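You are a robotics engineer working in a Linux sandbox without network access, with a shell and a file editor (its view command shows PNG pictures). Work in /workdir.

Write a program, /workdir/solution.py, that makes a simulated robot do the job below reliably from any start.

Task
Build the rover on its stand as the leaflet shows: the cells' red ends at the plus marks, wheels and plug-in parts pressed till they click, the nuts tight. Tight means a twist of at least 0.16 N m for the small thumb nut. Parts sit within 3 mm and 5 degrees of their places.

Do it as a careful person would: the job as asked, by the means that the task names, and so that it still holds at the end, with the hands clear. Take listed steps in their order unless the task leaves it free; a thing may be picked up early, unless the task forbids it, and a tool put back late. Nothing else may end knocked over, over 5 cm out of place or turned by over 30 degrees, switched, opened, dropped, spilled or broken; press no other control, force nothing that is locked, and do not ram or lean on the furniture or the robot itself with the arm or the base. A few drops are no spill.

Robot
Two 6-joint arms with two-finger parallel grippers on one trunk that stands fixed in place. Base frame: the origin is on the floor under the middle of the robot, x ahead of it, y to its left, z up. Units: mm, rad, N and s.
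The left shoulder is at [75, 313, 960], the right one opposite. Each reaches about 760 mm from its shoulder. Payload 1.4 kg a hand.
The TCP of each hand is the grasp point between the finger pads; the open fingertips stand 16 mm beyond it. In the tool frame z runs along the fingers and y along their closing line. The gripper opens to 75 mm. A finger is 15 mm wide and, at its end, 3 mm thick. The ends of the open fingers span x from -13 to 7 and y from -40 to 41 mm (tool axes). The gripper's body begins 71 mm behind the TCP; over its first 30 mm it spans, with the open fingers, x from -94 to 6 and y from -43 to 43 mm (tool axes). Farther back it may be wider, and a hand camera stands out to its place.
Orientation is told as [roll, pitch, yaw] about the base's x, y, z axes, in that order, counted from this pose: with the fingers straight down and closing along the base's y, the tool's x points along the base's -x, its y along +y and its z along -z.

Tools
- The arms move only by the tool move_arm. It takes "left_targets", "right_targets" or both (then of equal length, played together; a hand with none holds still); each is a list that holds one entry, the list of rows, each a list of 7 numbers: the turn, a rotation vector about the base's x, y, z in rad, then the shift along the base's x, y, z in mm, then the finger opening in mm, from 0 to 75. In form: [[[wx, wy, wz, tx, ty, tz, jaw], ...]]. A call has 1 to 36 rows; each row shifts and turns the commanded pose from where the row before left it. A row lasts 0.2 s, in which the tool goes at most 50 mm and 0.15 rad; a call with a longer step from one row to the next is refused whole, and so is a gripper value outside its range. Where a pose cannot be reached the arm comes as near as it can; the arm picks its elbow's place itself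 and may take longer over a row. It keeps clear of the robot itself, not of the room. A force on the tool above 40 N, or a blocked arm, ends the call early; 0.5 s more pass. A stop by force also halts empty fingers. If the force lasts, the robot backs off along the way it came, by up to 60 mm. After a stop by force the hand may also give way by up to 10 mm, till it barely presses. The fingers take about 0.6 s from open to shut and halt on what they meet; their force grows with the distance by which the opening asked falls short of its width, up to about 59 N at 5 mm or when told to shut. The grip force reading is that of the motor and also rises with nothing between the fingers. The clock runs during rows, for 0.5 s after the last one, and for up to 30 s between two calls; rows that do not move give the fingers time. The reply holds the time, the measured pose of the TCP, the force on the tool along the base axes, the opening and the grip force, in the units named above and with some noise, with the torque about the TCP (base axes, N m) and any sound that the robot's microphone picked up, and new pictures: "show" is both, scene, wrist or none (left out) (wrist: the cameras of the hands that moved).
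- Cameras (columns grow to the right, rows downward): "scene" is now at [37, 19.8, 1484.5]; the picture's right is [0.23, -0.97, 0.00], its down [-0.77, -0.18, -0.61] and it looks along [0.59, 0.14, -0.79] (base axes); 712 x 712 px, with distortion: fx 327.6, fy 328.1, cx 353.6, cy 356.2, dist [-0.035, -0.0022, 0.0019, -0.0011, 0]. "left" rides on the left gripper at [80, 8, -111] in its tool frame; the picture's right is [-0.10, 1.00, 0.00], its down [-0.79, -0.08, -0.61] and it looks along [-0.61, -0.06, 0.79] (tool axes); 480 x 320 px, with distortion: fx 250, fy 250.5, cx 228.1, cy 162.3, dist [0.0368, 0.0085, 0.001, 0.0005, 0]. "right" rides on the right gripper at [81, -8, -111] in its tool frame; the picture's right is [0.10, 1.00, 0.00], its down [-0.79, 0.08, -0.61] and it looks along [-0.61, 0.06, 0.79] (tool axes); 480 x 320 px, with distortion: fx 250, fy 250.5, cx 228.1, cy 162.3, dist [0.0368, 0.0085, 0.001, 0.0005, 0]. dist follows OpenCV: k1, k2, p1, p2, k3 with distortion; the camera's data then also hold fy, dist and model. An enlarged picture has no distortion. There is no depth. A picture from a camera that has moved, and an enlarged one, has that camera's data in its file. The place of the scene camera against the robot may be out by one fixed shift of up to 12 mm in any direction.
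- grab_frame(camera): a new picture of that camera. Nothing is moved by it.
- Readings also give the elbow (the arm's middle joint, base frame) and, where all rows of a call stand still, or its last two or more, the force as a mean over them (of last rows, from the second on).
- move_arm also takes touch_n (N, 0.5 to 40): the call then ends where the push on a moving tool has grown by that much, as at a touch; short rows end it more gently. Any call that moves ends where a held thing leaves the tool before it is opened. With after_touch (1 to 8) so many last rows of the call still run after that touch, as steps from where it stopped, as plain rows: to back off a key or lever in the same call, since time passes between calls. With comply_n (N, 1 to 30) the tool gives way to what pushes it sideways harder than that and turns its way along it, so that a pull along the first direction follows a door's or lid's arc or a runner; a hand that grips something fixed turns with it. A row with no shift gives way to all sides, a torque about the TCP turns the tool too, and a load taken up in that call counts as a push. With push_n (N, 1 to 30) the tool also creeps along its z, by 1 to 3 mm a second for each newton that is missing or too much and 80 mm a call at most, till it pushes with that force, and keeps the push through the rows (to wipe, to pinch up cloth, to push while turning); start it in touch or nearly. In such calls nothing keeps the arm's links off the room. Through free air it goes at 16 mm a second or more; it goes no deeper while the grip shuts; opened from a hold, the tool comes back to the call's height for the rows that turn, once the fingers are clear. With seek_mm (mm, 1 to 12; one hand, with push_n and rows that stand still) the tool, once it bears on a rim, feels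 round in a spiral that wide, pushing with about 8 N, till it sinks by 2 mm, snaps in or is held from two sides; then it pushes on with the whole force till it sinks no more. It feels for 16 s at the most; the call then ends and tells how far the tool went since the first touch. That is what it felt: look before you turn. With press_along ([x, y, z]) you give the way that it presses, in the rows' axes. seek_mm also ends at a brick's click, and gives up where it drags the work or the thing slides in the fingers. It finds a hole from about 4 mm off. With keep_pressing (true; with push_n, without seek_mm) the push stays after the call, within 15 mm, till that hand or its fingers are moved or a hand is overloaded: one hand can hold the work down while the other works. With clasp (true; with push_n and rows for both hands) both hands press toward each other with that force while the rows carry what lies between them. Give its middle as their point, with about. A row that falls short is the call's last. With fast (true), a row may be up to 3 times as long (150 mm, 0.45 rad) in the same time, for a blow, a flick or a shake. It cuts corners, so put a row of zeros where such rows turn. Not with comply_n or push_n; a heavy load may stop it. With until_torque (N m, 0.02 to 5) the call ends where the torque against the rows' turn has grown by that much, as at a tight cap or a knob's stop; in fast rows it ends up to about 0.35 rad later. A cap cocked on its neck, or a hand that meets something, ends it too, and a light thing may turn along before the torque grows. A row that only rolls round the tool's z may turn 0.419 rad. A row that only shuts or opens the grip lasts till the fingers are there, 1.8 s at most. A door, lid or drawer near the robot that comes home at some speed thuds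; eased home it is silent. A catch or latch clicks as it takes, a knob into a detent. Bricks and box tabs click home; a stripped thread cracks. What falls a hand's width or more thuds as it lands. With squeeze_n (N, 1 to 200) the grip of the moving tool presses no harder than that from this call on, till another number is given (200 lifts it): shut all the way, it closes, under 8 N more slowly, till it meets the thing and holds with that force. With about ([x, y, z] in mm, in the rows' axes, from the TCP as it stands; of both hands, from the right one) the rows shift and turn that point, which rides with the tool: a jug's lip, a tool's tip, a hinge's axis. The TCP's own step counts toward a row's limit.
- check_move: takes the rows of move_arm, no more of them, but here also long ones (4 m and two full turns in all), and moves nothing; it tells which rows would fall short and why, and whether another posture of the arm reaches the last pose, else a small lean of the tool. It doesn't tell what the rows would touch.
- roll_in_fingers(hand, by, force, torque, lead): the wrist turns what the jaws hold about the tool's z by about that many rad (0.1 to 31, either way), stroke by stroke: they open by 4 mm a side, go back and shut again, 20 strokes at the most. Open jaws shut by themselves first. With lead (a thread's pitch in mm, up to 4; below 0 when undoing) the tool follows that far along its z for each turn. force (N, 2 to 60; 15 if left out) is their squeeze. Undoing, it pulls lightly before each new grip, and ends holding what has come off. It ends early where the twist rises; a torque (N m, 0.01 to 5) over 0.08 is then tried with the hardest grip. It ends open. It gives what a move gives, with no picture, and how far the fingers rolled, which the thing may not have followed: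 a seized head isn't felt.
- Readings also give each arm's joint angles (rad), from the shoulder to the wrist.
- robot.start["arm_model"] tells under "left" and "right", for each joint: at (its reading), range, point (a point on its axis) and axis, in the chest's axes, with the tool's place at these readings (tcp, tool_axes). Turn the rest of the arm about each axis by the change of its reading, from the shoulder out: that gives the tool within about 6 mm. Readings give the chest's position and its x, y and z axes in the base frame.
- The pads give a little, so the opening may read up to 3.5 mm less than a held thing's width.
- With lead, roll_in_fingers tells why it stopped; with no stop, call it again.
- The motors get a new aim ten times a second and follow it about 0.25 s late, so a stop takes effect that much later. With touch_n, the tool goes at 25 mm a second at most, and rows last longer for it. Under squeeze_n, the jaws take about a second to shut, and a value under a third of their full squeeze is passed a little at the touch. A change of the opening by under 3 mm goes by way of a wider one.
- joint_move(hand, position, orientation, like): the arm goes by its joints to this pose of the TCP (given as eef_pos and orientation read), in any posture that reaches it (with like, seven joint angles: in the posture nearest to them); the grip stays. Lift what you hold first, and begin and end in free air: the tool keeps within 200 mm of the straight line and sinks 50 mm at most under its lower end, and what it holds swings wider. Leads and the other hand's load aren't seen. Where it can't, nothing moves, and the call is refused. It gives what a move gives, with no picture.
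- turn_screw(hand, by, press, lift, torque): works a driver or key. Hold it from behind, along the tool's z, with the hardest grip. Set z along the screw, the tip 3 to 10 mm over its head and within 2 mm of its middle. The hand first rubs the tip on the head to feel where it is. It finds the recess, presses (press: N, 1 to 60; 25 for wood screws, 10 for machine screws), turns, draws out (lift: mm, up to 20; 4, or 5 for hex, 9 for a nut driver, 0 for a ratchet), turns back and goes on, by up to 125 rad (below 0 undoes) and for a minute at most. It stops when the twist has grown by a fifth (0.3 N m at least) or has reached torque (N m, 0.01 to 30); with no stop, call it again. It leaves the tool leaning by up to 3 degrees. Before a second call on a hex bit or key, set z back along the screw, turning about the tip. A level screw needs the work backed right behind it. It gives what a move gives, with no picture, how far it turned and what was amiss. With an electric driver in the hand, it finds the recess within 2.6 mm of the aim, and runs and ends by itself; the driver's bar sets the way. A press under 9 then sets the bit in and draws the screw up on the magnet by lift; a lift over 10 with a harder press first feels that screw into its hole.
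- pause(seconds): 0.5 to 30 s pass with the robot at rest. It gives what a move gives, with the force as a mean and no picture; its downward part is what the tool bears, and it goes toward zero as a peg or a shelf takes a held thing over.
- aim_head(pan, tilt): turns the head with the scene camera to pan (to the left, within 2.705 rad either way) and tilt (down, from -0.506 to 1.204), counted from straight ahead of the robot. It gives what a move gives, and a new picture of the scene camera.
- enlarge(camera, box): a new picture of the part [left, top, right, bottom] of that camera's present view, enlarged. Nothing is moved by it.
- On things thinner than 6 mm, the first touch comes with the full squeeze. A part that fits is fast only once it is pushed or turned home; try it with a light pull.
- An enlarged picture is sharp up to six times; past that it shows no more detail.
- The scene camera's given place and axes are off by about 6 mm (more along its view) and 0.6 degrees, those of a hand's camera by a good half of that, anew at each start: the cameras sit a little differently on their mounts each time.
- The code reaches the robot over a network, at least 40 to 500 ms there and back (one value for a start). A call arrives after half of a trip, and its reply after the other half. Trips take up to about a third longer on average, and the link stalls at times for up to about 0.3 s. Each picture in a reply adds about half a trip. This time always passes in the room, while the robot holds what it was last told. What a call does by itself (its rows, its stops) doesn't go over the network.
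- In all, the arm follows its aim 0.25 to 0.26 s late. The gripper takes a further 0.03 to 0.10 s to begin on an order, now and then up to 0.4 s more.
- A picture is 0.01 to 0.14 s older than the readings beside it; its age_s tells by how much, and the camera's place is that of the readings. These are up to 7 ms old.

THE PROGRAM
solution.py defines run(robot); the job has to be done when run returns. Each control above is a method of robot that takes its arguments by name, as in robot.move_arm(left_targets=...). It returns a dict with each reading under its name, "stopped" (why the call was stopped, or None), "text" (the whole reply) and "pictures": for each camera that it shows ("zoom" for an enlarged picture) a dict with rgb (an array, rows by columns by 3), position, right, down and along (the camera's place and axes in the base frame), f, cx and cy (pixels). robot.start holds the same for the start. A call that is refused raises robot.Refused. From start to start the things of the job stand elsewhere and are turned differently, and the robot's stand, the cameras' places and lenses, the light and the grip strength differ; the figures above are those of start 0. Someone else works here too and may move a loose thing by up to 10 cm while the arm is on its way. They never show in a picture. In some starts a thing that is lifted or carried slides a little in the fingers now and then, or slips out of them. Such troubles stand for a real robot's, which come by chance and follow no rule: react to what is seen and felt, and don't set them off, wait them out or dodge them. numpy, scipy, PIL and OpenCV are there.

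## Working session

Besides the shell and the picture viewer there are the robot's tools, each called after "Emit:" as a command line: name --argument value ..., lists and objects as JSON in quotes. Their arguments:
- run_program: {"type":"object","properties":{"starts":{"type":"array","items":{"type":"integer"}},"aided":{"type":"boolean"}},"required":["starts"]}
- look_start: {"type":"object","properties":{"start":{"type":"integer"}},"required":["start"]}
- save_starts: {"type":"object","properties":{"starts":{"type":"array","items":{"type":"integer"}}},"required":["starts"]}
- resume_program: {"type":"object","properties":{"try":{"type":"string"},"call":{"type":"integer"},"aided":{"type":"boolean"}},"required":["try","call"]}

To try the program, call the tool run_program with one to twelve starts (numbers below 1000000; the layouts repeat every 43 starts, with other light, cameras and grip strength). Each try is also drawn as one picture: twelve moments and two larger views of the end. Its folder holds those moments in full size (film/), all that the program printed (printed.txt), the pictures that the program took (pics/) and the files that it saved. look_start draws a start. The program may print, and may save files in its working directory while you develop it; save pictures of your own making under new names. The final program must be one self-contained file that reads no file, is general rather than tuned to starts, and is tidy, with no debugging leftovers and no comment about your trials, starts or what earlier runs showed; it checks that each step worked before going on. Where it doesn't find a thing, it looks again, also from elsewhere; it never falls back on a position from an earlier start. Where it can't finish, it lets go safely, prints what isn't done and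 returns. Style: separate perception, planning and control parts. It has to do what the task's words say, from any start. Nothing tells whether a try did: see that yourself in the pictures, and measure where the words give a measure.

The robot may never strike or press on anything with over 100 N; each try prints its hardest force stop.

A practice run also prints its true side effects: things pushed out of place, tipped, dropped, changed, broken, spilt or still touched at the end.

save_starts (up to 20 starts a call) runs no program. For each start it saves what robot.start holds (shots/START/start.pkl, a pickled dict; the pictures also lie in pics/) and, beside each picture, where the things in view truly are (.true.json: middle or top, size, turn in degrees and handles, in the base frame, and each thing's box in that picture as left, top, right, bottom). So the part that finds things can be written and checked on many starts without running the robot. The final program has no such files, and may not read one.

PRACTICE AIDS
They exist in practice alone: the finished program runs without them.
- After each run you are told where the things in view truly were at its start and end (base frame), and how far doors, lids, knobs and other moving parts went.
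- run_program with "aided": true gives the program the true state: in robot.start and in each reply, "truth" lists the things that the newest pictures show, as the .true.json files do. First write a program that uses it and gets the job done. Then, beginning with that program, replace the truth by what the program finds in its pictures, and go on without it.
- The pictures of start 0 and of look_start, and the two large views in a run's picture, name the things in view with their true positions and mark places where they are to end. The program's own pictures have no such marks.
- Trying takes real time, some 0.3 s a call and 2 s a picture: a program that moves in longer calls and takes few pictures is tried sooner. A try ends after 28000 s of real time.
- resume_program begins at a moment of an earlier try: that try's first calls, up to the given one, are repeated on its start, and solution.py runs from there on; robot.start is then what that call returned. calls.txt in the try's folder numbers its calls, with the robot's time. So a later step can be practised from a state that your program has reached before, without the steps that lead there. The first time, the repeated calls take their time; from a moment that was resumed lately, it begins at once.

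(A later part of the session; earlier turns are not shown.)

```bash
cd /workdir; grep -v "  look [lr]" runs/018_start7/log.txt | cut -c1-190 | tail -120
```

```text
246 hold <-0.0 -0.2 0.0 | -0.0 0.0 0.1> 0.77 857
246 seen <0.1 -0.1 -0.0 | 0.6 -0.2 -0.1>
250 left <0.1 0.0 -0.2 | 0.3 -0.2 0.0> 0.94 583
250 === deck OK t 478 cpu 65 real 856
250 carry rear nut right cost 3.9 w22 +12 +8 (37, 0, 15, 0.22) (37, 0, 15, 0.28) from [ 453. -164.  760.]
255 locate nut <0.1 0.1 0.0 | -0.4 0.6 0.5> True [0.93] 160
258 locate nut <0.4 -0.1 -0.0 | -0.5 1.7 0.6> True [0.94] 160
261 down <-0.1 0.3 -0.2 | -0.7 -0.9 -1.1>
263 shut 21.80 22.50 <0.1 -0.2 0.3 | 0.9 1.0 0.9> <-0.1 -0.1 0.1 | 1.1 0.9 0.9>
265 grasped <-0.3 -0.7 -0.0 | 0.3 -0.6 -0.2> 0.84 144
269 hold <0.1 0.3 -0.1 | -0.0 -0.1 0.0> 0.69 139
272 hold <0.1 0.1 -0.1 | -0.0 -0.0 0.0> 0.68 139
276 ready <0.1 -0.2 0.1 | -0.1 1.5 0.4>
277 probe 0.86 <-0.0 0.2 -0.0 | -0.9 -0.8 5.0> 6.50
278 felt <0.1 0.1 0.3 | -1.4 1.2 5.4>
281 hold <0.0 -0.2 -0.0 | 0.0 0.0 0.0> 0.72 142
281 seen <-0.1 0.1 0.2 | -1.3 0.1 5.8>
285 left <-0.1 -0.4 -0.0 | -0.4 0.2 0.3> 0.78 163
285 stroke right 3.31 85.00 45.00
288 nut [0.1 -0.1 5.5] 0.76
291 nut [-0.1 -0.0 5.5] 0.76
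293 down <-0.1 -0.1 -0.1 | -0.5 -0.2 1.8>
296 turned False 21.90 84.26 <-0.0 0.3 -0.0 | -0.4 1.0 0.2>
298 turned False 22.20 84.37 <0.1 1.0 -0.0 | -2.5 2.0 -3.1>
300 turned False 22.30 84.39 <-0.3 0.8 -0.0 | -1.0 2.5 -1.2>
302 turned False 22.10 84.76 <0.1 0.3 -0.0 | -0.3 2.0 0.1>
305 nut [-0.1 0.0 4.6] 0.76
306 turned False 21.80 84.66 <-0.0 0.6 -0.0 | -1.0 2.0 -1.2>
308 turned False 22.10 84.87 <0.1 0.3 -0.0 | 0.5 1.4 -1.4>
310 turned False 22.10 85.02 <0.0 0.6 -0.0 | -0.2 1.6 -1.9>
312 turned False 21.90 84.98 <0.2 0.4 -0.0 | -0.3 2.1 -0.2>
315 nut [-0.1 0.0 3.6] 0.81
316 turned False 21.70 84.70 <0.3 0.3 -0.0 | 0.0 1.4 -2.1>
318 turned False 21.80 84.69 <0.2 0.6 -0.0 | -1.3 2.1 -1.6>
320 turned False 21.90 84.31 <0.0 -0.2 -0.0 | 1.0 1.2 -0.3>
322 turned False 21.80 84.56 <0.1 0.1 -0.0 | -0.3 2.2 0.6>
325 nut [0.0 -0.0 2.7] 0.80
326 turned False 22.00 84.43 <-0.1 0.3 -0.0 | -0.2 2.1 1.2>
328 turned False 22.10 84.36 <0.5 -0.1 -0.0 | 0.3 1.6 0.1>
330 turned False 22.20 84.48 <0.1 -0.1 -0.0 | 0.1 1.5 0.2>
332 turned False 22.20 84.56 <0.1 0.1 -0.0 | -1.1 2.7 -1.5>
335 nut [0.2 -0.1 1.6] 0.79
336 turned False 22.10 84.26 <0.3 0.2 -0.0 | -0.4 2.2 -2.1>
338 turned False 22.10 84.38 <0.2 -0.5 -0.0 | 0.2 1.7 -0.4>
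340 turned False 21.90 84.51 <-0.1 0.5 -0.0 | -0.7 2.7 -1.5>
342 turned False 22.00 84.36 <0.4 -0.1 -0.0 | 0.9 2.1 -0.5>
345 nut [-0.0 -0.1 0.8] 0.83
346 turned False 21.90 84.70 <0.3 0.3 -0.0 | -0.1 1.7 0.4>
348 turned False 21.80 84.50 <-0.0 -0.2 -0.0 | 0.5 1.7 -0.3>
350 turned False 21.70 84.42 <0.2 -0.2 -0.0 | -0.0 1.6 -0.1>
352 turned False 21.90 84.09 <0.0 0.4 -0.0 | 0.5 1.6 0.4>
355 nut [-0.0 -0.0 -0.1] 0.92
   [356 move_arm {'until_torque': 0.2}] stopped in row 3 (right hand): the torque grew by the amount asked
356 turned False 21.90 3.24 <0.2 -0.2 -0.0 | -0.1 2.0 -1.2>
   [359 move_arm {'until_torque': 0.3}] stopped in row 5 (right hand): the torque grew by the amount asked
359 turned True 21.60 6.61 <0.1 -0.3 -0.0 | -0.9 1.6 -1.3>
   [361 move_arm {'until_torque': 0.3}] stopped in row 6 (right hand): the torque grew by the amount asked
361 turned True 21.60 6.75 <0.4 -0.5 -0.0 | -0.1 2.9 0.8>
365 nut [-0.1 0.0 -0.1] 0.89
365 === rear nut OK t 801 cpu 92 real 1560
365 carry beacon right cost 2.6 w21 +12 +8 (29, 0, 22, 0.32) (29, 0, 22, 0.25) from [ 620. -174.  754.]
370 locate beacon <-0.7 0.7 0.0 | -0.5 -0.7 0.6> True [0.89] 173
373 locate beacon <-0.3 0.8 -0.0 | -0.6 -0.1 0.0> True [0.91] 183
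375 down <-0.1 0.3 0.2 | -0.1 0.6 0.4>
376 shut 20.40 21 <-0.1 0.3 0.0 | -0.3 -0.0 -1.8> <-0.0 0.1 -0.1 | -0.2 -0.6 -2.2>
378 grasped <0.5 0.7 -0.0 | -0.3 -0.5 0.1> 0.56 161
382   slid? <0.1 0.0 0.0 | -0.0 0.1 0.0> 0.58 <2.7 -3.5 0.0 | -0.6 -0.3 1.7> 0.61
382 hold <-0.5 -4.4 0.3 | -0.3 -0.0 -1.8> 0.61 166
385 hold <-0.1 -0.1 0.1 | 0.0 0.1 -0.0> 0.63 164
391 left <-1.6 0.5 -0.0 | 1.0 1.5 0.7> 0.95 182
391 carry beacon right cost 2.4 w21 +12 +8 (29, 0, 81, 0.26) (30, 0, 81, 0.04) from [352.   6. 744.]
396 locate beacon <0.0 0.3 0.0 | 0.8 2.2 0.5> True [0.98] 98
399 locate beacon <-0.0 0.3 0.0 | 0.0 -0.0 0.3> True [0.98] 110
400 down <-0.4 -0.0 -0.1 | 0.4 -0.5 -0.9>
401 shut 20.80 21 <0.1 0.3 -0.0 | 0.4 0.7 -1.9> <0.5 0.4 0.0 | 0.0 1.1 -1.0>
403 grasped <-0.3 -0.0 0.0 | -0.2 0.3 0.1> 0.79 139
408 hold <-0.3 -0.4 -0.2 | -0.2 0.2 0.1> 0.78 130
411 hold <-0.3 -0.3 -0.1 | -0.2 0.1 0.1> 0.77 117
413 ready <-0.1 0.2 -0.2 | 0.5 0.4 0.1>
414 probe 0.89 <-0.1 0.1 0.3 | 0.1 -0.2 4.4> 7
   [415 move_arm ] heard: snap
415 felt <-0.3 0.1 0.3 | -0.2 0.1 0.2>
416 pushed 16 <0.2 -0.7 0.2 | 0.7 -1.0 1.2>
417 felt <0.1 -0.4 0.7 | 0.2 0.5 -0.2>
418 pushed 21 <0.1 -0.5 0.6 | 1.2 0.2 1.0>
419 felt <0.1 -0.4 0.6 | -0.2 1.4 -0.0>
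420 pushed 26 <0.5 -0.6 -0.0 | 0.2 -1.3 -0.1>
420 !! The beacon has not gone in.
425   look FAILED r <0.1 0.3 0.7 | -2.2 2.1 3.1> 0.40 810
425 !! beacon: the right hand's camera does not make out the bench
   [430 move_arm {'touch_n': 5}] stopped in row 3 (right hand): touch
440 found beacon [373.5 17.4 758.5] 1.00 True 1.18
440 carry beacon right cost 2.7 w21 +12 +8 (30, 0, 81, 0.21) (30, 0, 81, 0.04) from [374.  17. 744.]
445   look FAILED r <1.3 -0.4 -0.3 | -0.9 -5.1 -1.8> 0.35 610
445 locate beacon <-0.0 -0.0 -0.0 | -0.1 0.1 0.0> True [0.00] 100
445 !! beacon: the beacon is not where it was
456   look FAILED r <0.6 0.2 -0.5 | 0.4 -2.3 -2.0> 0.33 659
479 found beacon [409.3 -537.1 758.5] 1.00 True 0.89
479 carry beacon right cost 2.8 w21 +12 +8 (30, 0, 81, 0.26) (30, 0, 81, 0.05) from [ 409. -537.  744.]
484   look FAILED r <0.2 -0.1 0.1 | -0.1 1.0 1.2> 0.39 31
484 locate beacon <0.0 0.0 0.0 | 0.9 -0.4 -0.0> True [0.04] 101
484 !! beacon: the beacon is not where it was
495 found beacon [412.2 -538.7 758.5] 1.00 True 0.86
495 carry beacon right cost 3.6 w21 +12 +8 (37, 0, 86, 0.12) (37, 0, 86, 0.05) from [ 412. -539.  744.]
500   look FAILED r <0.3 -0.1 0.1 | -0.2 1.1 1.4> 0.30 51
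501 locate beacon <-0.2 -0.2 70.0 | 8.1 96.4 -0.0> True [0.05 0.15] 145
501 !! beacon: the beacon is not where it was
512 found beacon [444.0 -404.5 758.5] 1.00 True 0.91
512 carry beacon right cost 4.5 w21 +12 +8 (37, 0, 14, 0.24) (37, 0, 15, 0.29) from [ 444. -404.  744.]
517 locate beacon <0.1 0.0 0.0 | -0.6 0.6 -0.0> True [0.22] 188
517 !! beacon: the beacon is not where it was
531 found beacon [444.1 -398.4 758.5] 1.00 True 0.88
531 carry beacon right cost 4.1 w21 +12 +8 (37, 0, 15, 0.23) (37, 0, 15, 0.28) from [ 444. -398.  744.]
536 locate beacon <0.0 0.0 0.0 | 0.2 -0.4 0.0> True [0.17] 190
536 !! beacon: the beacon is not where it was
551 found beacon [507.1 -398.7 758.5] 1.00 True 0.88
551 carry beacon right cost 3.5 w21 +12 +8 (29, 0, 81, 0.25) (30, 0, 81, 0.05) from [ 507. -399.  744.]
557 locate beacon <0.1 -0.0 -0.0 | -0.5 -1.2 0.0> True [0.10 0.10] 87
557 !! beacon: the beacon is not where it was
560 === time up t 1279 cpu 186 real 2400
```

```bash
cd /workdir; grep -v "  look [lr]" runs/018_start13/log.txt | cut -c1-170 | grep -A60 "=== .* nut OK" | head -70; echo; echo -----15; grep -v "  look [lr]" runs/018_start15/log.txt | cut -c1-170 | grep -E "===|!!|stroke|carry|\[.* move_arm"
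```

```text
304 === rear nut OK t 500 cpu 81 real 1131
304 carry distance sensor right cost 0.1 w44 +12 +8 (14, 0, 37, 0.27) (14, 0, 37, 0.32) from [ 574. -199.  752.]
309 locate distance sensor <-0.3 -0.3 -0.2 | 0.3 0.0 0.1> True [0.91] 538
312 locate distance sensor <0.0 0.1 0.0 | 0.0 0.1 -0.1> True [0.93] 587
315 down <0.0 -0.3 -0.1 | -0.2 -1.3 -0.4>
316 shut 43.00 43.60 <0.0 0.1 0.1 | 0.3 -0.5 -1.8> <0.0 0.4 0.2 | 0.5 0.7 -1.4>
318 grasped <0.1 0.3 0.2 | 0.3 0.1 0.1> 0.90 615
322 hold <-0.2 0.2 -0.1 | 0.2 0.1 -0.0> 0.84 641
325 hold <0.2 -0.1 -0.0 | 0.1 -0.1 -0.3> 0.82 640
326 ready <0.0 -0.2 0.1 | 0.6 -0.2 0.6>
327 probe 1.66 <0.3 -0.2 0.1 | 1.2 0.8 6.4> 7.20
328 felt <0.5 -0.5 0.2 | 0.9 1.6 6.0>
329 pushed 16 <0.5 -0.9 -0.1 | 2.2 0.3 7.2>
   [330 move_arm ] heard: snap
330 felt <0.4 0.5 0.2 | -0.9 0.8 0.7>
331 pushed 21 <0.1 -0.2 -0.0 | -0.5 0.3 0.4>
332 felt <0.2 0.3 0.1 | -0.3 0.5 -0.2>
333 pushed 26 <0.2 -0.1 0.1 | 0.3 0.4 1.2>
333 !! The distance sensor has not gone in.
338   look FAILED r <-0.1 0.0 0.0 | -0.1 -0.5 -0.6> 0.26 1459
338 !! distance sensor: the right hand's camera does not make out the bench
   [342 move_arm {'touch_n': 5}] stopped in row 3 (right hand): touch
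360 found distance sensor [627.2 -270.8 769.3] 1.00 True 1.13
360 found beacon [446.3 -450.3 756.5] 1.00 True 1.09
360 carry distance sensor right cost 2.1 w44 +12 +8 (22, 0, 29, 0.18) (22, 0, 29, 0.32) from [ 627. -271.  752.]
365 locate distance sensor <0.1 0.0 1.4 | 0.4 -1.2 -0.0> True [0.05] 602
365 !! distance sensor: the distance sensor is not where it was
382 found distance sensor [628.3 -275.0 769.3] 1.00 True 1.17
382 carry distance sensor right cost 3.2 w44 +12 +8 (22, 0, 29, 0.16) (22, 0, 29, 0.32) from [ 628. -275.  752.]
387   look FAILED r <0.1 -0.0 -0.1 | 0.5 0.1 0.4> 0.20 106
387 locate distance sensor <-0.3 -0.1 0.6 | -0.9 2.4 -0.1> True [0.09] 609
387 !! distance sensor: the distance sensor is not where it was
404 found distance sensor [629.8 -274.8 769.3] 1.00 True 1.12
404 carry distance sensor right cost 4.2 w44 +12 +8 (29, 0, 22, 0.32) (29, 0, 22, 0.31) from [ 630. -275.  752.]
409 locate distance sensor <-0.1 -0.1 0.6 | -1.6 0.5 0.0> True [0.08] 618
409 !! distance sensor: the distance sensor is not where it was
426 found distance sensor [629.8 -274.9 769.3] 1.00 True 1.10
426 carry distance sensor right cost 5.2 w44 +12 +8 (29, 0, 22, 0.32) (29, 0, 22, 0.31) from [ 630. -275.  752.]
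431 locate distance sensor <-0.0 -0.1 1.5 | -0.4 -0.3 -0.1> True [0.08] 611
431 !! distance sensor: the distance sensor is not where it was
448 found distance sensor [640.8 -279.6 759.7] 1.00 False 1.15
448 carry distance sensor right cost 4.7 w44 +12 +8 (25, 5, 26, 0.2) (22, 0, 29, 0.32) from [ 642. -278.  742.]
453 locate distance sensor <-0.1 -0.4 -0.1 | -0.7 1.2 -0.4> False [0.05] 543
453 !! distance sensor: the distance sensor is not where it was
470 found distance sensor [642.0 -278.9 760.1] 0.99 False 1.20
470 carry distance sensor right cost 5.7 w44 +12 +8 (27, 4, 24, 0.25) (22, 0, 29, 0.32) from [ 644. -278.  743.]
475 locate distance sensor <-0.8 -1.7 0.1 | -0.1 0.1 -0.3> False [0.03] 546
475 !! distance sensor: the distance sensor is not where it was
492 found distance sensor [645.6 -278.4 759.7] 0.99 False 1.19
492 carry distance sensor right cost 6.6 w44 +12 +8 (26, 7, 26, 0.18) (22, 0, 29, 0.32) from [ 647. -276.  742.]
498 locate distance sensor <-22.7 -87.8 -11.0 | 17.0 92.9 19.3> True [0.03 0.21 0.18] 414
498 !! distance sensor: the distance sensor is not where it was
515 found distance sensor [646.3 -278.6 760.0] 0.99 False 1.16
515 carry distance sensor right cost 7.4 w44 +12 +8 (42, 4, 9, 0.32) (37, 0, 14, 0.3) from [ 648. -277.  743.]
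516 === time up t 953 cpu 433 real 2412

-----15
13 === surveyed t 6 cpu 8 real 52
30 === prepared t 41 cpu 13 real 99
30 carry rear spacer right cost 3.8 w12 +12 +8 (37, 0, 14, 0.21) (37, 0, 15, 0.23) from [542.  85. 765.]
64 === rear spacer OK t 88 cpu 24 real 194
64 carry left spacer left cost 0.2 w12 +12 +8 (22, 0, 74, 0.29) (22, 0, 74, 0.23) from [513. 150. 765.]
97 === left spacer OK t 128 cpu 33 real 271
97 carry right spacer left cost 3.7 w12 +12 +8 (37, 0, 14, 0.29) (37, 0, 14, 0.26) from [657. 152. 755.]
121 !! The spacer has not gone in.
134 !! The spacer has not gone in.
153 === right spacer OK t 206 cpu 48 real 421
153 carry deck right cost 0.1 w43 +12 +8 (14, 0, 37, 0.3) (14, 0, 37, 0.32) from [ 528. -383.  763.]
185 === deck OK t 242 cpu 54 real 496
185 carry right nut right cost 0.0 w22 +12 +8 (0, 0, 52, 0.32) (0, 0, 52, 0.32) from [ 428. -256.  757.]
215 stroke right 0.93 160.00 7.50
   [253 move_arm {'until_torque': 0.2}] stopped in row 16 (right hand): the held thing left the tool
253 !! right nut: the nut is off its post
290 carry right nut right cost 0.0 w22 +12 +8 (0, 0, 52, 0.26) (0, 0, 52, 0.32) from [ 432. -316.  757.]
319 !! The nut has not gone in.
336 !! The nut has not gone in.
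353 !! The nut has not gone in.
370 !! The nut has not gone in.
372 !! right nut: no place is found for the nut
   [376 move_arm {'touch_n': 5}] stopped in row 9 (right hand): touch
414 carry right nut right cost 0.0 w22 +12 +8 (0, 0, 52, 0.32) (0, 0, 52, 0.31) from [ 436. -376.  757.]
443 !! The nut has not gone in.
460 !! The nut has not gone in.
477 !! The nut has not gone in.
494 !! The nut has not gone in.
496 !! right nut: no place is found for the nut
   [500 move_arm {'touch_n': 5}] stopped in row 9 (right hand): touch
531 carry right nut right cost 0.8 w22 +12 +8 (0, 0, 52, 0.17) (0, 0, 52, 0.31) from [ 434. -316.  757.]
560 !! The nut has not gone in.
577 !! The nut has not gone in.
594 !! The nut has not gone in.
612 !! The nut has not gone in.
614 !! right nut: no place is found for the nut
648 === time up t 1164 cpu 176 real 2400
```

```bash
cd /workdir; grep -v "  look [lr]" runs/018_start1/log.txt | cut -c1-200 | head -70; echo; echo -----4; grep -v "  look [lr]" runs/018_start4/log.txt | cut -c1-170 | head -120
```

```text
13 found caster [201.7 137.3 777.6] 1.00 True 1.78
13 found spacer [375.6 272.4 778.6] 1.00 True 1.37
13 found spacer [496.6 311.7 778.6] 1.00 True 1.40
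13 found spacer [327.5 313.5 778.6] 1.00 True 1.35
13 === surveyed t 9 cpu 9 real 50
47 found line sensor [166.5 375.3 764.6] 1.00 True 1.30
47 === prepared t 102 cpu 24 real 178
47 carry line sensor left cost 6.9 w46 +12 +6 (14, 0, 67, 0.32) (15, 0, 67, 0.31) from [167. 375. 754.]
   [48 check_move ] left hand would fall short: row 9 (row 9: the arm would meet the robot's body; short by 11.0 mm and 0.035 rad; another posture of the arm reaches the last pose)
48 !! line sensor: the robot's body is in the way
48 carry line sensor left cost 13.9 w46 +12 +8 (7, 0, 59, 0.32) (7, 0, 59, 0.32) from [167. 375. 754.]
   [49 check_move ] left hand would fall short: row 9 (row 9: the arm would meet the robot's body; short by 4.0 mm and 0.017 rad; another posture of the arm reaches the last pose)
49 !! line sensor: the robot's body is in the way
49 carry line sensor left cost 15.8 w46 +12 +12 (29, 0, 81, 0.32) (29, 0, 81, 0.27) from [167. 375. 754.] -> [432. 408. 755.]
   [50 check_move ] left hand would fall short: row 9, 10, 11 (row 9: the arm would meet the robot's body; short by 6.0 mm and 0.017 rad; another posture of the arm reaches the last pose)
50 !! line sensor: the robot's body is in the way
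50 carry line sensor left cost 21.9 w46 +12 +8 (0, 0, 52, 0.32) (0, 0, 52, 0.32) from [167. 375. 754.]
   [51 check_move ] left hand would fall short: row 7, 8, 9 (row 7: the arm would meet the robot's body; short by 16.0 mm and 0.052 rad; no clear posture reaches the last pose from here; it does with 
51 !! line sensor: the robot's body is in the way
51 carry line sensor left cost 24.0 w46 +12 +12 (29, 0, 81, 0.32) (29, 0, 81, 0.22) from [167. 375. 754.] -> [472. 408. 755.]
   [52 check_move ] left hand would fall short: row 9, 10, 11 (row 9: the arm would meet the robot's body; short by 6.0 mm and 0.017 rad; another posture of the arm reaches the last pose)
52 !! line sensor: the robot's body is in the way
52 carry line sensor left cost 30.8 w46 +12 +8 (0, 0, 52, 0.32) (0, 0, 52, 0.32) from [167. 375. 754.]
   [53 check_move ] left hand would fall short: row 7, 8, 9 (row 7: the arm would meet the robot's body; short by 16.0 mm and 0.052 rad; no clear posture reaches the last pose from here; it does with 
53 !! line sensor: the robot's body is in the way
53 carry line sensor left cost 32.2 w46 +12 +12 (29, 0, 81, 0.32) (29, 0, 81, 0.25) from [167. 375. 754.] -> [432. 408. 755.]
   [54 check_move ] left hand would fall short: row 9, 10, 11 (row 9: the arm would meet the robot's body; short by 6.0 mm and 0.017 rad; another posture of the arm reaches the last pose)
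54 !! line sensor: the robot's body is in the way
54 carry line sensor left cost 39.7 w46 +12 +8 (0, 0, 52, 0.32) (0, 0, 52, 0.32) from [167. 375. 754.]
   [55 check_move ] left hand would fall short: row 7, 8, 9 (row 7: the arm would meet the robot's body; short by 16.0 mm and 0.052 rad; no clear posture reaches the last pose from here; it does with 
55 !! line sensor: the robot's body is in the way
55 carry line sensor left cost 40.6 w46 +12 +12 (29, 0, 81, 0.32) (29, 0, 81, 0.26) from [167. 375. 754.] -> [472. 408. 755.]
   [56 check_move ] left hand would fall short: row 9, 10, 11 (row 9: the arm would meet the robot's body; short by 6.0 mm and 0.017 rad; another posture of the arm reaches the last pose)
56 !! line sensor: the robot's body is in the way
56 carry line sensor left cost 47.4 w46 +12 +12 (14, 0, 67, 0.32) (15, 0, 67, 0.31) from [167. 375. 754.] -> [432. 408. 755.]
   [57 check_move ] left hand would fall short: row 9 (row 9: the arm would meet the robot's body; short by 6.0 mm and 0.017 rad; another posture of the arm reaches the last pose)
57 !! line sensor: the robot's body is in the way
57 carry line sensor left cost 51.9 w46 +12 +12 (29, 0, 81, 0.32) (29, 0, 81, 0.27) from [167. 375. 754.] -> [432. 408. 755.]
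   [58 check_move ] left hand would fall short: row 9, 10, 11 (row 9: the arm would meet the robot's body; short by 6.0 mm and 0.017 rad; another posture of the arm reaches the last pose)
58 !! line sensor: the robot's body is in the way
58 carry line sensor left cost 52.7 w46 +12 +8 (0, 0, 52, 0.32) (0, 0, 52, 0.32) from [167. 375. 754.]
   [59 check_move ] left hand would fall short: row 7, 8, 9 (row 7: the arm would meet the robot's body; short by 16.0 mm and 0.052 rad; no clear posture reaches the last pose from here; it does with 
59 !! line sensor: the robot's body is in the way
59 carry line sensor left cost 60.1 w46 +12 +12 (29, 0, 81, 0.32) (29, 0, 81, 0.22) from [167. 375. 754.] -> [472. 408. 755.]
   [60 check_move ] left hand would fall short: row 9, 10, 11 (row 9: the arm would meet the robot's body; short by 6.0 mm and 0.017 rad; another posture of the arm reaches the last pose)
60 !! line sensor: the robot's body is in the way
60 carry line sensor left cost 61.6 w46 +12 +8 (0, 0, 52, 0.32) (0, 0, 52, 0.32) from [167. 375. 754.]
   [61 check_move ] left hand would fall short: row 7, 8, 9 (row 7: the arm would meet the robot's body; short by 16.0 mm and 0.052 rad; no clear posture reaches the last pose from here; it does with 
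61 !! line sensor: the robot's body is in the way
61 === line sensor FAILED t 102 cpu 43 real 230
62 === end t 130 cpu 43 real 233

-----4
20 found control module [287.3 -423.9 754.9] 1.00 True 1.15
20 found line sensor [287.5 230.8 755.4] 0.97 False 1.61
20 found caster [623.0 -27.9 758.3] 1.00 True 1.65
20 === surveyed t 14 cpu 28 real 117
40 found spacer [718.9 -7.5 751.4] -0.00 True 1.00
40 found spacer [679.7 8.8 751.4] -0.00 True 0.93
40 found spacer [675.0 -90.3 751.4] -0.00 True 0.90
40 === prepared t 82 cpu 43 real 207
40 carry line sensor left cost 2.0 w46 +12 +8 (20, 15, 37, 0.31) (14, 0, 37, 0.32) from [290. 231. 746.]
46 locate line sensor <-3.9 -2.6 -3.5 | 1.4 0.6 0.7> False [0.28] 309
46 !! line sensor: the line sensor is not where it was
57 found line sensor [287.5 230.8 755.2] 0.97 False 1.66
57 carry line sensor left cost 3.0 w46 +12 +8 (20, 14, 37, 0.31) (14, 0, 37, 0.32) from [290. 231. 745.]
62 locate line sensor <-5.2 -2.7 -3.9 | 1.4 0.3 1.3> False [0.28] 321
62 !! line sensor: the line sensor is not where it was
96 !! line sensor: the line sensor is nowhere to be seen
107 found line sensor [287.0 230.7 755.2] 0.98 False 1.66
107 carry line sensor left cost 4.3 w14 +12 +12 (5, 0, 47, 0.32) (7, 0, 59, 0.32) from [289. 231. 745.] -> [328. -24. 745.]
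112 locate line sensor <0.1 -5.1 -2.0 | 1.3 -1.8 5.1> False [0.88 0.89 0.87 0.43 0.43 0.42] 305
115 locate line sensor <-1.2 -0.1 -0.3 | 0.0 -0.3 0.2> False [0.87] 261
117 down <0.2 0.1 -0.2 | -0.7 1.3 -0.9>
119 shut 13.30 14 <-0.4 -0.3 -0.1 | 1.2 -0.2 1.3> <-0.2 -0.3 0.1 | 1.1 -0.5 1.1>
121 grasped <-0.1 -0.6 1.1 | 0.7 -0.5 0.2> 0.60 242
125 hold <0.2 -1.1 0.3 | 0.5 0.2 0.4> 0.79 240
131 left <-1.1 -0.3 -0.1 | -0.9 0.5 0.2> 0.96 247
131 carry line sensor right cost 0.3 w14 +12 +8 (0, 0, 51, 0.32) (0, 0, 51, 0.32) from [328. -24. 745.]
137 locate line sensor <-0.6 0.3 -0.3 | -1.2 0.7 0.3> True [0.97] 231
140 locate line sensor <-0.1 0.3 0.0 | -0.3 -0.1 0.4> True [0.97] 261
144 down <-0.3 0.1 0.0 | 0.6 -1.6 -1.1>
146 shut 13.00 14 <0.4 -0.2 0.1 | 0.3 0.2 0.5> <0.3 -0.3 0.0 | -0.3 0.1 0.9>
148 grasped <-0.3 -0.6 0.5 | 1.3 -1.3 0.1> 0.94 221
152 hold <-0.0 0.1 0.1 | 0.1 0.0 -0.2> 0.93 224
155 hold <-0.0 0.1 0.1 | 0.1 -0.0 -0.1> 0.95 220
159 ready <0.1 -0.0 -0.2 | 0.3 -1.3 -0.3>
160 probe 2.51 <0.3 0.1 0.1 | -0.7 1.0 8.6> 9.50
   [161 move_arm ] heard: snap
161 felt <-0.2 0.5 0.2 | -0.7 1.0 1.4>
162 pushed 14 <-0.0 0.2 -0.1 | -0.0 0.6 1.2>
163 felt <-0.0 0.4 0.2 | -0.5 1.3 0.4>
164 pushed 19 <-0.0 0.3 -0.1 | -0.0 -0.3 1.2>
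165 felt <-0.1 0.6 0.2 | -0.7 2.0 0.4>
166 pushed 24 <0.1 0.2 -0.1 | 0.3 0.1 1.5>
166 !! The line sensor has not gone in.
171 hold <-0.2 0.5 0.3 | 0.2 -0.0 0.2> 0.94 223
174 hold <-0.1 0.2 0.1 | 0.1 0.0 0.0> 0.93 221
178 ready <0.2 -0.0 -0.1 | 1.0 -0.4 0.0>
179 probe 2.42 <0.2 0.3 -0.1 | 0.2 -0.5 3.6> 9.50
180 pushed 14 <-0.2 0.1 0.0 | 1.3 0.7 -1.1>
181 felt <-0.1 0.4 -0.1 | 0.9 0.3 -9.1>
182 pushed 19 <0.0 0.0 0.1 | 0.7 0.3 0.8>
183 felt <0.0 0.9 0.0 | -1.3 -0.1 -7.8>
184 pushed 24 <0.1 0.1 -0.1 | 0.2 0.1 -0.3>
184 !! The line sensor has not gone in.
189 hold <0.2 -0.2 -0.2 | 0.6 0.0 0.4> 0.80 220
192 hold <0.1 0.4 -0.0 | 0.1 -0.0 0.3> 0.84 219
193 ready <0.1 0.3 -0.1 | 0.4 -0.3 -0.9>
194 probe 2.36 <0.1 0.8 -0.1 | -1.2 -1.0 2.5> 9.50
195 pushed 14 <-0.2 0.3 -0.1 | -0.3 -0.5 -0.5>
196 felt <0.1 0.6 0.1 | 0.0 1.8 -7.3>
197 pushed 19 <-0.1 0.1 -0.2 | -0.4 0.4 0.3>
198 felt <0.1 0.6 0.2 | -0.9 2.5 -6.8>
199 pushed 24 <-0.1 -0.1 -0.1 | 0.8 0.4 -0.3>
199 !! The line sensor has not gone in.
204   look FAILED r <0.6 -0.8 -0.2 | 4.3 -1.6 0.6> 0.12 1296
204 !! line sensor: the right hand's camera does not make out the bench
221 found line sensor [326.6 -21.2 755.4] 1.00 True 1.35
221 carry line sensor left cost 0.4 w14 +12 +8 (14, 0, 38, 0.3) (14, 0, 37, 0.31) from [327. -21. 745.]
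226   look FAILED l <0.2 -0.2 0.1 | 0.5 -2.3 -1.2> 0.38 719
227 locate line sensor <0.2 0.6 5.9 | -14.7 -6.9 -0.1> True [0.19 0.29] 270
227 !! line sensor: the line sensor is not where it was
238 found line sensor [326.7 -21.2 755.4] 1.00 True 1.35
238 carry line sensor right cost 0.5 w46 +12 +8 (8, 0, 43, 0.32) (7, 0, 44, 0.32) from [327. -21. 745.]
243   look FAILED r <0.0 0.7 -0.1 | 2.0 -0.9 3.9> 0.33 1047
243 locate line sensor <-0.3 -0.5 -1.8 | -0.7 -0.7 0.1> True [0.46 0.44] 282
243 !! line sensor: the line sensor is not where it was
256   look FAILED r <0.2 0.1 0.2 | -0.5 -0.4 1.8> 0.25 820
262   look FAILED r <0.4 -0.2 0.2 | -1.1 -1.9 2.9> 0.17 853
281 !! line sensor: the line sensor is nowhere to be seen
292 found line sensor [326.7 -21.2 755.4] 1.00 True 1.34
292 carry line sensor right cost 0.9 w14 +12 +8 (15, 0, 36, 0.32) (15, 0, 36, 0.31) from [327. -21. 745.]
297   look FAILED r <-0.1 0.2 -0.7 | -3.0 2.4 0.2> 0.23 1034
297 locate line sensor <-0.5 0.4 2.7 | -1.5 0.9 -0.1> True [0.30 0.26 0.31] 243
297 !! line sensor: the line sensor is not where it was
308 found line sensor [326.7 -21.2 755.4] 1.00 True 1.35
308 carry line sensor right cost 0.9 w14 +12 +8 (14, 0, 66, 0.32) (14, 0, 66, 0.32) from [327. -21. 745.]
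313   look FAILED r <0.2 0.0 0.2 | 0.9 1.3 -2.2> 0.22 780
313 locate line sensor <0.1 -0.3 2.8 | -2.8 0.5 0.3> True [0.59 0.53 0.35 0.26 0.26] 252
316   look FAILED r <0.1 0.3 0.1 | 2.3 -2.5 3.0> 0.18 631
316 locate line sensor <0.1 -0.1 0.3 | -0.8 1.6 0.3> True [0.53 0.55 0.39 0.31 0.28] 268
318 down <0.1 -0.1 0.0 | 0.6 0.7 8.0>
318 !! line sensor: the fingers do not get round the line sensor
319 carry line sensor left cost 1.3 w14 +12 +8 (13, 0, 38, 0.3) (14, 0, 37, 0.31) from [323. -19. 746.]
325   look FAILED l <0.2 -0.1 0.2 | 2.0 0.3 -0.1> 0.41 709
325 locate line sensor <0.2 1.0 1.5 | -4.6 -5.1 -0.6> True [0.16 0.24] 286
325 !! line sensor: the line sensor is not where it was
336 found line sensor [326.6 -21.2 755.4] 1.00 True 1.36
336 carry line sensor right cost 2.0 w46 +8 +8 (6, 0, 58, 0.32) (7, 0, 59, 0.32) from [327. -21. 745.]
341   look FAILED r <-0.2 0.1 0.1 | -0.0 1.1 -0.2> 0.41 570
341 locate line sensor <-0.4 -0.4 -1.1 | -0.6 -2.3 0.5> True [0.37 0.37] 344
341 !! line sensor: the line sensor is not where it was
354   look FAILED r <0.1 0.2 -0.0 | 0.4 -1.6 0.4> 0.23 805
360   look FAILED r <-1.1 -0.6 0.0 | -1.1 2.9 -3.0> 0.13 861
379 !! line sensor: the line sensor is nowhere to be seen
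390 found line sensor [326.6 -21.2 755.4] 1.00 True 1.35
390 carry line sensor right cost 2.0 w14 +12 +8 (15, 0, 36, 0.32) (15, 0, 36, 0.31) from [327. -21. 745.]
395   look FAILED r <-0.3 0.3 -0.8 | -1.6 1.4 0.8> 0.23 1039
395 locate line sensor <44.1 -43.8 4.2 | 3.1 9.6 15.9> True [0.29 0.23 0.29 0.33 0.19] 261
395 !! line sensor: the line sensor is not where it was
395 === line sensor FAILED t 812 cpu 232 real 1386
396 === end t 827 cpu 233 real 1398
```

```bash
cd /workdir; awk '/=== deck OK/{f=1} f' runs/018_start15/log.txt | cut -c1-170 | head -100 | grep -v "  look r <-\?0\.[0-3]"; cat runs/018_start15/printed.txt | tail; ls runs/018_start15
```

```text
185 === deck OK t 242 cpu 54 real 496
185 carry right nut right cost 0.0 w22 +12 +8 (0, 0, 52, 0.32) (0, 0, 52, 0.32) from [ 428. -256.  757.]
190 locate nut <0.2 -0.2 -0.0 | -0.1 -0.1 -0.2> True [0.90] 147
193 locate nut <-0.0 -0.0 -0.0 | 0.1 0.2 -0.0> True [0.89] 146
194 down <0.0 0.1 -0.1 | 0.2 -0.8 1.0>
195 shut 22.00 22.50 <0.1 -0.1 0.2 | -0.0 0.1 -0.3> <0.0 -0.2 0.3 | -0.3 0.9 -1.3>
197 grasped <-0.1 -0.0 -0.0 | 0.3 -0.2 0.0> 0.87 147
202 hold <0.1 0.0 0.0 | 0.0 0.1 0.0> 0.70 160
205 hold <-0.0 -0.1 -0.0 | -0.0 -0.0 -0.0> 0.83 160
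206 ready <0.0 0.2 -0.2 | -0.2 -0.2 0.4>
207 probe 1.98 <0.4 0.0 0.2 | -0.3 -0.1 5.2> 6.50
208 felt <0.3 -0.2 0.1 | -0.4 0.3 5.1>
211 hold <0.0 0.1 0.0 | -0.1 -0.1 -0.1> 0.82 163
211 seen <-0.8 0.3 0.5 | -0.0 0.2 4.6>
215 left <0.1 0.5 -0.0 | -0.5 0.4 -0.1> 0.82 151
215 stroke right 0.93 160.00 7.50
218 nut [-0.2 -0.1 5.9] 0.80
221 nut [-0.2 -0.2 5.9] 0.80
222 down <-0.1 0.2 -0.1 | -0.4 -1.0 0.5>
223 turned False 22.30 159.91 <-1.0 0.2 -0.0 | 0.9 -2.2 -2.6>
225 turned False 21.90 159.87 <-0.7 -0.1 -0.0 | 1.6 -2.4 -0.3>
227 turned False 22.00 160.08 <-0.4 -0.9 -0.0 | 2.4 -3.4 0.1>
229 turned False 22.20 160.06 <-0.1 -0.6 -0.0 | 1.0 -2.8 -0.6>
232 nut [-0.1 -0.1 4.1] 0.87
233 turned False 22.00 160.16 <-0.1 -1.0 -0.0 | 2.6 -3.5 0.5>
235 turned False 21.70 159.87 <-0.2 -1.0 -0.0 | 2.7 -3.0 -0.8>
237 turned False 22.30 159.67 <-0.3 -0.7 -0.0 | 2.4 -3.3 -0.5>
239 turned False 22.10 159.90 <-0.2 -0.7 -0.0 | 2.3 -3.4 -0.3>
242 nut [-0.1 -0.1 2.2] 0.85
243 turned False 22.10 160.09 <-0.3 -0.5 -0.0 | 2.1 -4.5 -0.1>
245 turned False 21.80 160.05 <-0.6 -1.0 -0.0 | 2.7 -3.9 -0.8>
247 turned False 21.60 159.76 <-0.5 -0.8 -0.0 | 2.0 -4.3 0.2>
249 turned False 21.90 159.30 <-0.4 -0.3 -0.0 | 0.6 -2.5 -0.3>
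252 nut [-0.0 -0.1 0.7] 0.78
   [253 move_arm {'until_torque': 0.2}] stopped in row 16 (right hand): the held thing left the tool
253 turned False 0.00 93.18 <1.5 -4.4 -0.1 | 20.1 6.0 2.1>
253 !! right nut: the nut is off its post
270   look l <-0.6 -0.4 -0.0 | 1.0 1.5 0.7> 0.81 864
278   look l <0.0 0.2 0.0 | 1.1 -0.5 0.4> 0.83 490
280   look l <0.2 0.1 -0.2 | 0.0 -0.1 0.4> 0.80 283
288   look l <-0.0 -0.3 0.1 | 1.2 -0.4 -0.6> 0.66 147
290   look l <-0.4 0.0 -0.1 | -0.2 -1.3 0.1> 0.57 73
290 carry right nut right cost 0.0 w22 +12 +8 (0, 0, 52, 0.26) (0, 0, 52, 0.32) from [ 432. -316.  757.]
296 locate nut <0.3 0.0 -0.0 | -0.3 0.1 0.3> True [0.84] 148
299 locate nut <0.2 -0.2 -0.0 | 0.2 -0.1 0.2> True [0.84] 162
300 down <-0.0 0.0 -0.0 | -0.3 -0.4 0.3>
301 shut 21.70 22.50 <0.0 -0.2 -0.1 | -0.2 -0.3 -0.4> <0.0 -0.3 -0.1 | 0.1 0.1 -0.7>
303 grasped <-0.2 -0.5 -0.0 | 0.2 -0.1 -0.1> 0.86 155
307 hold <0.2 0.1 -0.0 | -0.0 0.0 0.0> 0.75 155
310 hold <0.1 0.1 -0.0 | 0.1 -0.1 0.1> 0.87 154
314 ready <-0.0 -0.2 -0.0 | -0.1 -0.1 3.7>
315 probe 1.97 <0.1 -0.2 0.1 | -0.6 1.0 12.8> 6.50
316 felt <-0.1 -0.2 -0.2 | -0.2 0.6 13.2>
319 hold <-0.0 -0.1 -0.0 | -0.1 -0.1 -0.0> 0.83 155
319 seen <-0.7 0.0 -0.1 | -5.3 -5.5 12.7>
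319 !! The nut has not gone in.
324 hold <0.1 0.0 -0.0 | -0.0 0.1 0.0> 0.75 153
327 hold <0.1 -0.0 -0.0 | -0.1 0.0 0.0> 0.85 153
331 ready <0.2 -0.6 -0.1 | 1.5 0.5 3.6>
332 probe 1.96 <0.1 -0.5 -0.1 | 1.0 0.6 12.5> 6.50
333 felt <-0.1 -0.6 0.0 | 1.2 0.5 12.5>
336 hold <-0.0 -0.2 -0.0 | 0.0 -0.1 -0.0> 0.76 155
336 seen <-1.0 -1.5 0.0 | -0.5 -8.5 13.3>
336 !! The nut has not gone in.
341 hold <0.1 0.0 -0.0 | -0.1 0.1 -0.0> 0.78 153
344 hold <-0.1 -0.0 -0.0 | -0.0 0.0 0.1> 0.84 153
348 ready <0.1 -0.0 0.2 | -0.3 1.8 3.7>
349 probe 1.97 <0.3 -0.3 0.0 | -0.7 1.9 12.8> 6.50
350 felt <0.6 -0.2 -0.0 | -0.4 1.6 13.0>
353 hold <-0.2 0.2 0.0 | -0.0 -0.2 0.1> 0.82 154
353 seen <-0.2 -0.4 -0.3 | 0.0 -5.0 13.0>
calls.txt
film
film.png
log.txt
looks.pkl
pics
printed.txt
solution.py
```

```bash
cd /workdir; for s in 6 17 16 14; do echo ---- $s; grep -v "  look [lr]" runs/018_start$s/log.txt | cut -c1-170 | grep -E "===|!!|carry|\[.* move_arm" | grep -v "heard: snap$"; done
```

```text
---- 6
11 === surveyed t 4 cpu 11 real 55
28 === prepared t 49 cpu 15 real 108
28 carry rear cell left cost 0.9 w18 +12 +8 (14, 0, 37, 0.31) (17, 9, 37, 0.32) from [436. 316. 763.]
56 === rear cell OK t 93 cpu 25 real 190
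56 carry front cell left cost 0.1 w18 +12 +8 (14, 0, 37, 0.31) (14, 0, 37, 0.28) from [381. 316. 763.]
82 !! The cell has not gone in.
98 === front cell OK t 163 cpu 37 real 313
98 carry line sensor left cost 0.3 w14 +12 +8 (0, 0, 52, 0.32) (0, 0, 52, 0.32) from [444. 192. 754.]
122 !! The line sensor has not gone in.
140 === line sensor OK t 226 cpu 47 real 425
140 carry caster left cost 6.1 w27 +12 +12 (9, 2, 62, 0.16) (11, 2, 64, 0.31) from [491. 130. 752.] -> [405. 240. 762.]
166 carry caster left cost 2.0 w27 +12 +8 (40, -2, 83, 0.21) (29, 0, 22, 0.31) from [405. 240. 762.]
195 === caster OK t 329 cpu 61 real 595
195 carry left motor left cost 1.1 w25 +12 +8 (15, 0, 67, 0.31) (14, 0, 67, 0.14) from [514. 229. 766.]
225 === left motor OK t 368 cpu 66 real 669
225 carry right motor left cost 5.6 w25 +12 +6 (31, 9, 22, 0.32) (31, 9, 22, 0.26) from [ 371. -148.  766.]
259 !! The motor has not gone in.
283 === right motor OK t 471 cpu 88 real 892
283 carry left wheel left cost 0.0 w56 +12 +8 (7, 0, 59, 0.32) (7, 0, 60, 0.18) from [519. 327. 782.]
312 === left wheel OK t 520 cpu 95 real 970
312 carry right wheel right cost 0.6 w56 +12 +8 (7, 0, 59, 0.32) (12, 9, 57, 0.13) from [ 385. -257.  782.]
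342 === right wheel OK t 570 cpu 103 real 1052
343 === end t 577 cpu 103 real 1056
---- 17
13 === surveyed t 8 cpu 12 real 52
30 === prepared t 48 cpu 16 real 117
30 carry rear cell right cost 0.1 w18 +12 +8 (15, 0, 37, 0.28) (15, 0, 37, 0.31) from [288. 168. 758.]
56 !! The cell has not gone in.
73 === rear cell OK t 110 cpu 27 real 241
73 carry front cell left cost 0.9 w18 +12 +8 (14, 0, 37, 0.32) (17, 10, 37, 0.29) from [343. 167. 758.]
100 === front cell OK t 150 cpu 36 real 324
100 carry line sensor left cost 4.6 w46 +12 +8 (28, 15, 72, 0.28) (30, 0, 81, 0.12) from [241. 156. 740.]
105 carry line sensor left cost 4.8 w14 +12 +12 (18, -4, 68, 0.32) (37, 0, 86, 0.25) from [240. 155. 745.] -> [411. 282. 739.]
129 carry line sensor left cost 0.4 w14 +12 +8 (15, 0, 36, 0.3) (14, 0, 36, 0.32) from [411. 282. 739.]
163 === line sensor OK t 231 cpu 53 real 468
163 carry caster right cost 0.3 w27 +12 +8 (0, 0, 52, 0.32) (0, 0, 52, 0.32) from [312.  72. 749.]
199 === caster OK t 278 cpu 62 real 554
199 carry left motor right cost 0.1 w25 +12 +8 (15, 0, 37, 0.31) (15, 0, 37, 0.31) from [421.  79. 762.]
230 === left motor OK t 313 cpu 70 real 629
230 carry right motor right cost 0.2 w25 +12 +8 (7, 0, 44, 0.32) (7, 0, 44, 0.32) from [ 275. -300.  762.]
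260 === right motor OK t 346 cpu 76 real 699
260 carry left wheel left cost 0.5 w56 +12 +8 (14, 0, 37, 0.31) (14, 0, 36, 0.1) from [426. 177. 777.]
293 === left wheel OK t 388 cpu 82 real 784
293 carry right wheel right cost 0.0 w56 +12 +8 (0, 0, 52, 0.32) (0, 0, 52, 0.32) from [ 285. -409.  777.]
325 === right wheel OK t 437 cpu 89 real 884
326 === end t 443 cpu 90 real 889
---- 16
11 === surveyed t 8 cpu 8 real 43
28 === prepared t 45 cpu 12 real 105
28 carry rear cell left cost 0.0 w18 +12 +8 (7, 0, 45, 0.32) (7, 0, 44, 0.32) from [329. 323. 773.]
58 === rear cell OK t 88 cpu 21 real 204
58 carry front cell left cost 0.3 w18 +12 +8 (0, 0, 52, 0.32) (0, 0, 52, 0.32) from [274. 323. 773.]
87 === front cell OK t 125 cpu 29 real 283
87 carry line sensor left cost 0.3 w14 +12 +8 (0, 0, 52, 0.32) (0, 0, 52, 0.32) from [339. 199. 764.]
114 === line sensor OK t 163 cpu 37 real 359
114 carry caster left cost 0.4 w27 +12 +8 (7, 0, 60, 0.32) (7, 0, 59, 0.32) from [213. 181. 754.]
140 !! caster: the caster has not stayed where it was put
140 carry caster left cost 0.5 w27 +12 +8 (7, 0, 44, 0.32) (7, 0, 44, 0.32) from [354. 259. 764.]
147 carry caster left cost 5.2 w27 +12 +8 (37, 4, 89, 0.23) (52, 0, 0, 0.19) from [353. 260. 777.]
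176 === caster OK t 267 cpu 66 real 538
176 carry left motor left cost 0.0 w25 +12 +8 (7, 0, 44, 0.32) (7, 0, 44, 0.32) from [408. 236. 776.]
205 === left motor OK t 307 cpu 74 real 618
205 carry right motor right cost 0.1 w25 +12 +8 (7, 0, 44, 0.32) (7, 0, 44, 0.28) from [ 262. -138.  776.]
237 === right motor OK t 346 cpu 80 real 692
237 carry left wheel left cost 0.0 w56 +12 +8 (7, 0, 44, 0.32) (7, 0, 44, 0.32) from [412. 335. 792.]
265 === left wheel OK t 390 cpu 85 real 780
265 carry right wheel right cost 0.0 w56 +12 +8 (0, 0, 52, 0.32) (0, 0, 52, 0.32) from [ 272. -247.  792.]
293 === right wheel OK t 434 cpu 92 real 872
294 === end t 440 cpu 92 real 877
---- 14
11 === surveyed t 8 cpu 8 real 44
28 === prepared t 44 cpu 12 real 105
28 carry rear cell left cost 0.1 w18 +12 +8 (14, 0, 37, 0.31) (15, 0, 37, 0.29) from [333. 222. 764.]
55 !! The cell has not gone in.
73 === rear cell OK t 104 cpu 24 real 246
73 carry front cell left cost 0.2 w18 +12 +8 (7, 0, 44, 0.32) (7, 0, 44, 0.28) from [278. 222. 764.]
103 === front cell OK t 145 cpu 32 real 323
103 carry line sensor left cost 0.3 w14 +12 +8 (0, 0, 52, 0.32) (0, 0, 52, 0.32) from [343.  98. 755.]
135 === line sensor OK t 187 cpu 39 real 398
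135 carry caster left cost 0.3 w27 +12 +8 (0, 0, 52, 0.32) (0, 0, 52, 0.29) from [303. 147. 755.]
165 === caster OK t 229 cpu 47 real 470
165 carry left motor left cost 0.3 w25 +12 +8 (15, 0, 37, 0.31) (15, 0, 37, 0.25) from [413. 136. 767.]
198 === left motor OK t 266 cpu 56 real 549
198 carry right motor right cost 0.0 w25 +12 +8 (7, 0, 60, 0.32) (7, 0, 59, 0.16) from [ 306. -246.  767.]
230 === right motor OK t 304 cpu 62 real 628
230 carry left wheel left cost 0.0 w56 +12 +8 (7, 0, 44, 0.32) (7, 0, 44, 0.3) from [416. 234. 783.]
259 === left wheel OK t 342 cpu 68 real 703
259 carry right wheel right cost 0.0 w56 +12 +8 (0, 0, 52, 0.32) (0, 0, 52, 0.21) from [ 321. -354.  783.]
286 === right wheel OK t 379 cpu 73 real 778
287 === end t 385 cpu 73 real 783
```

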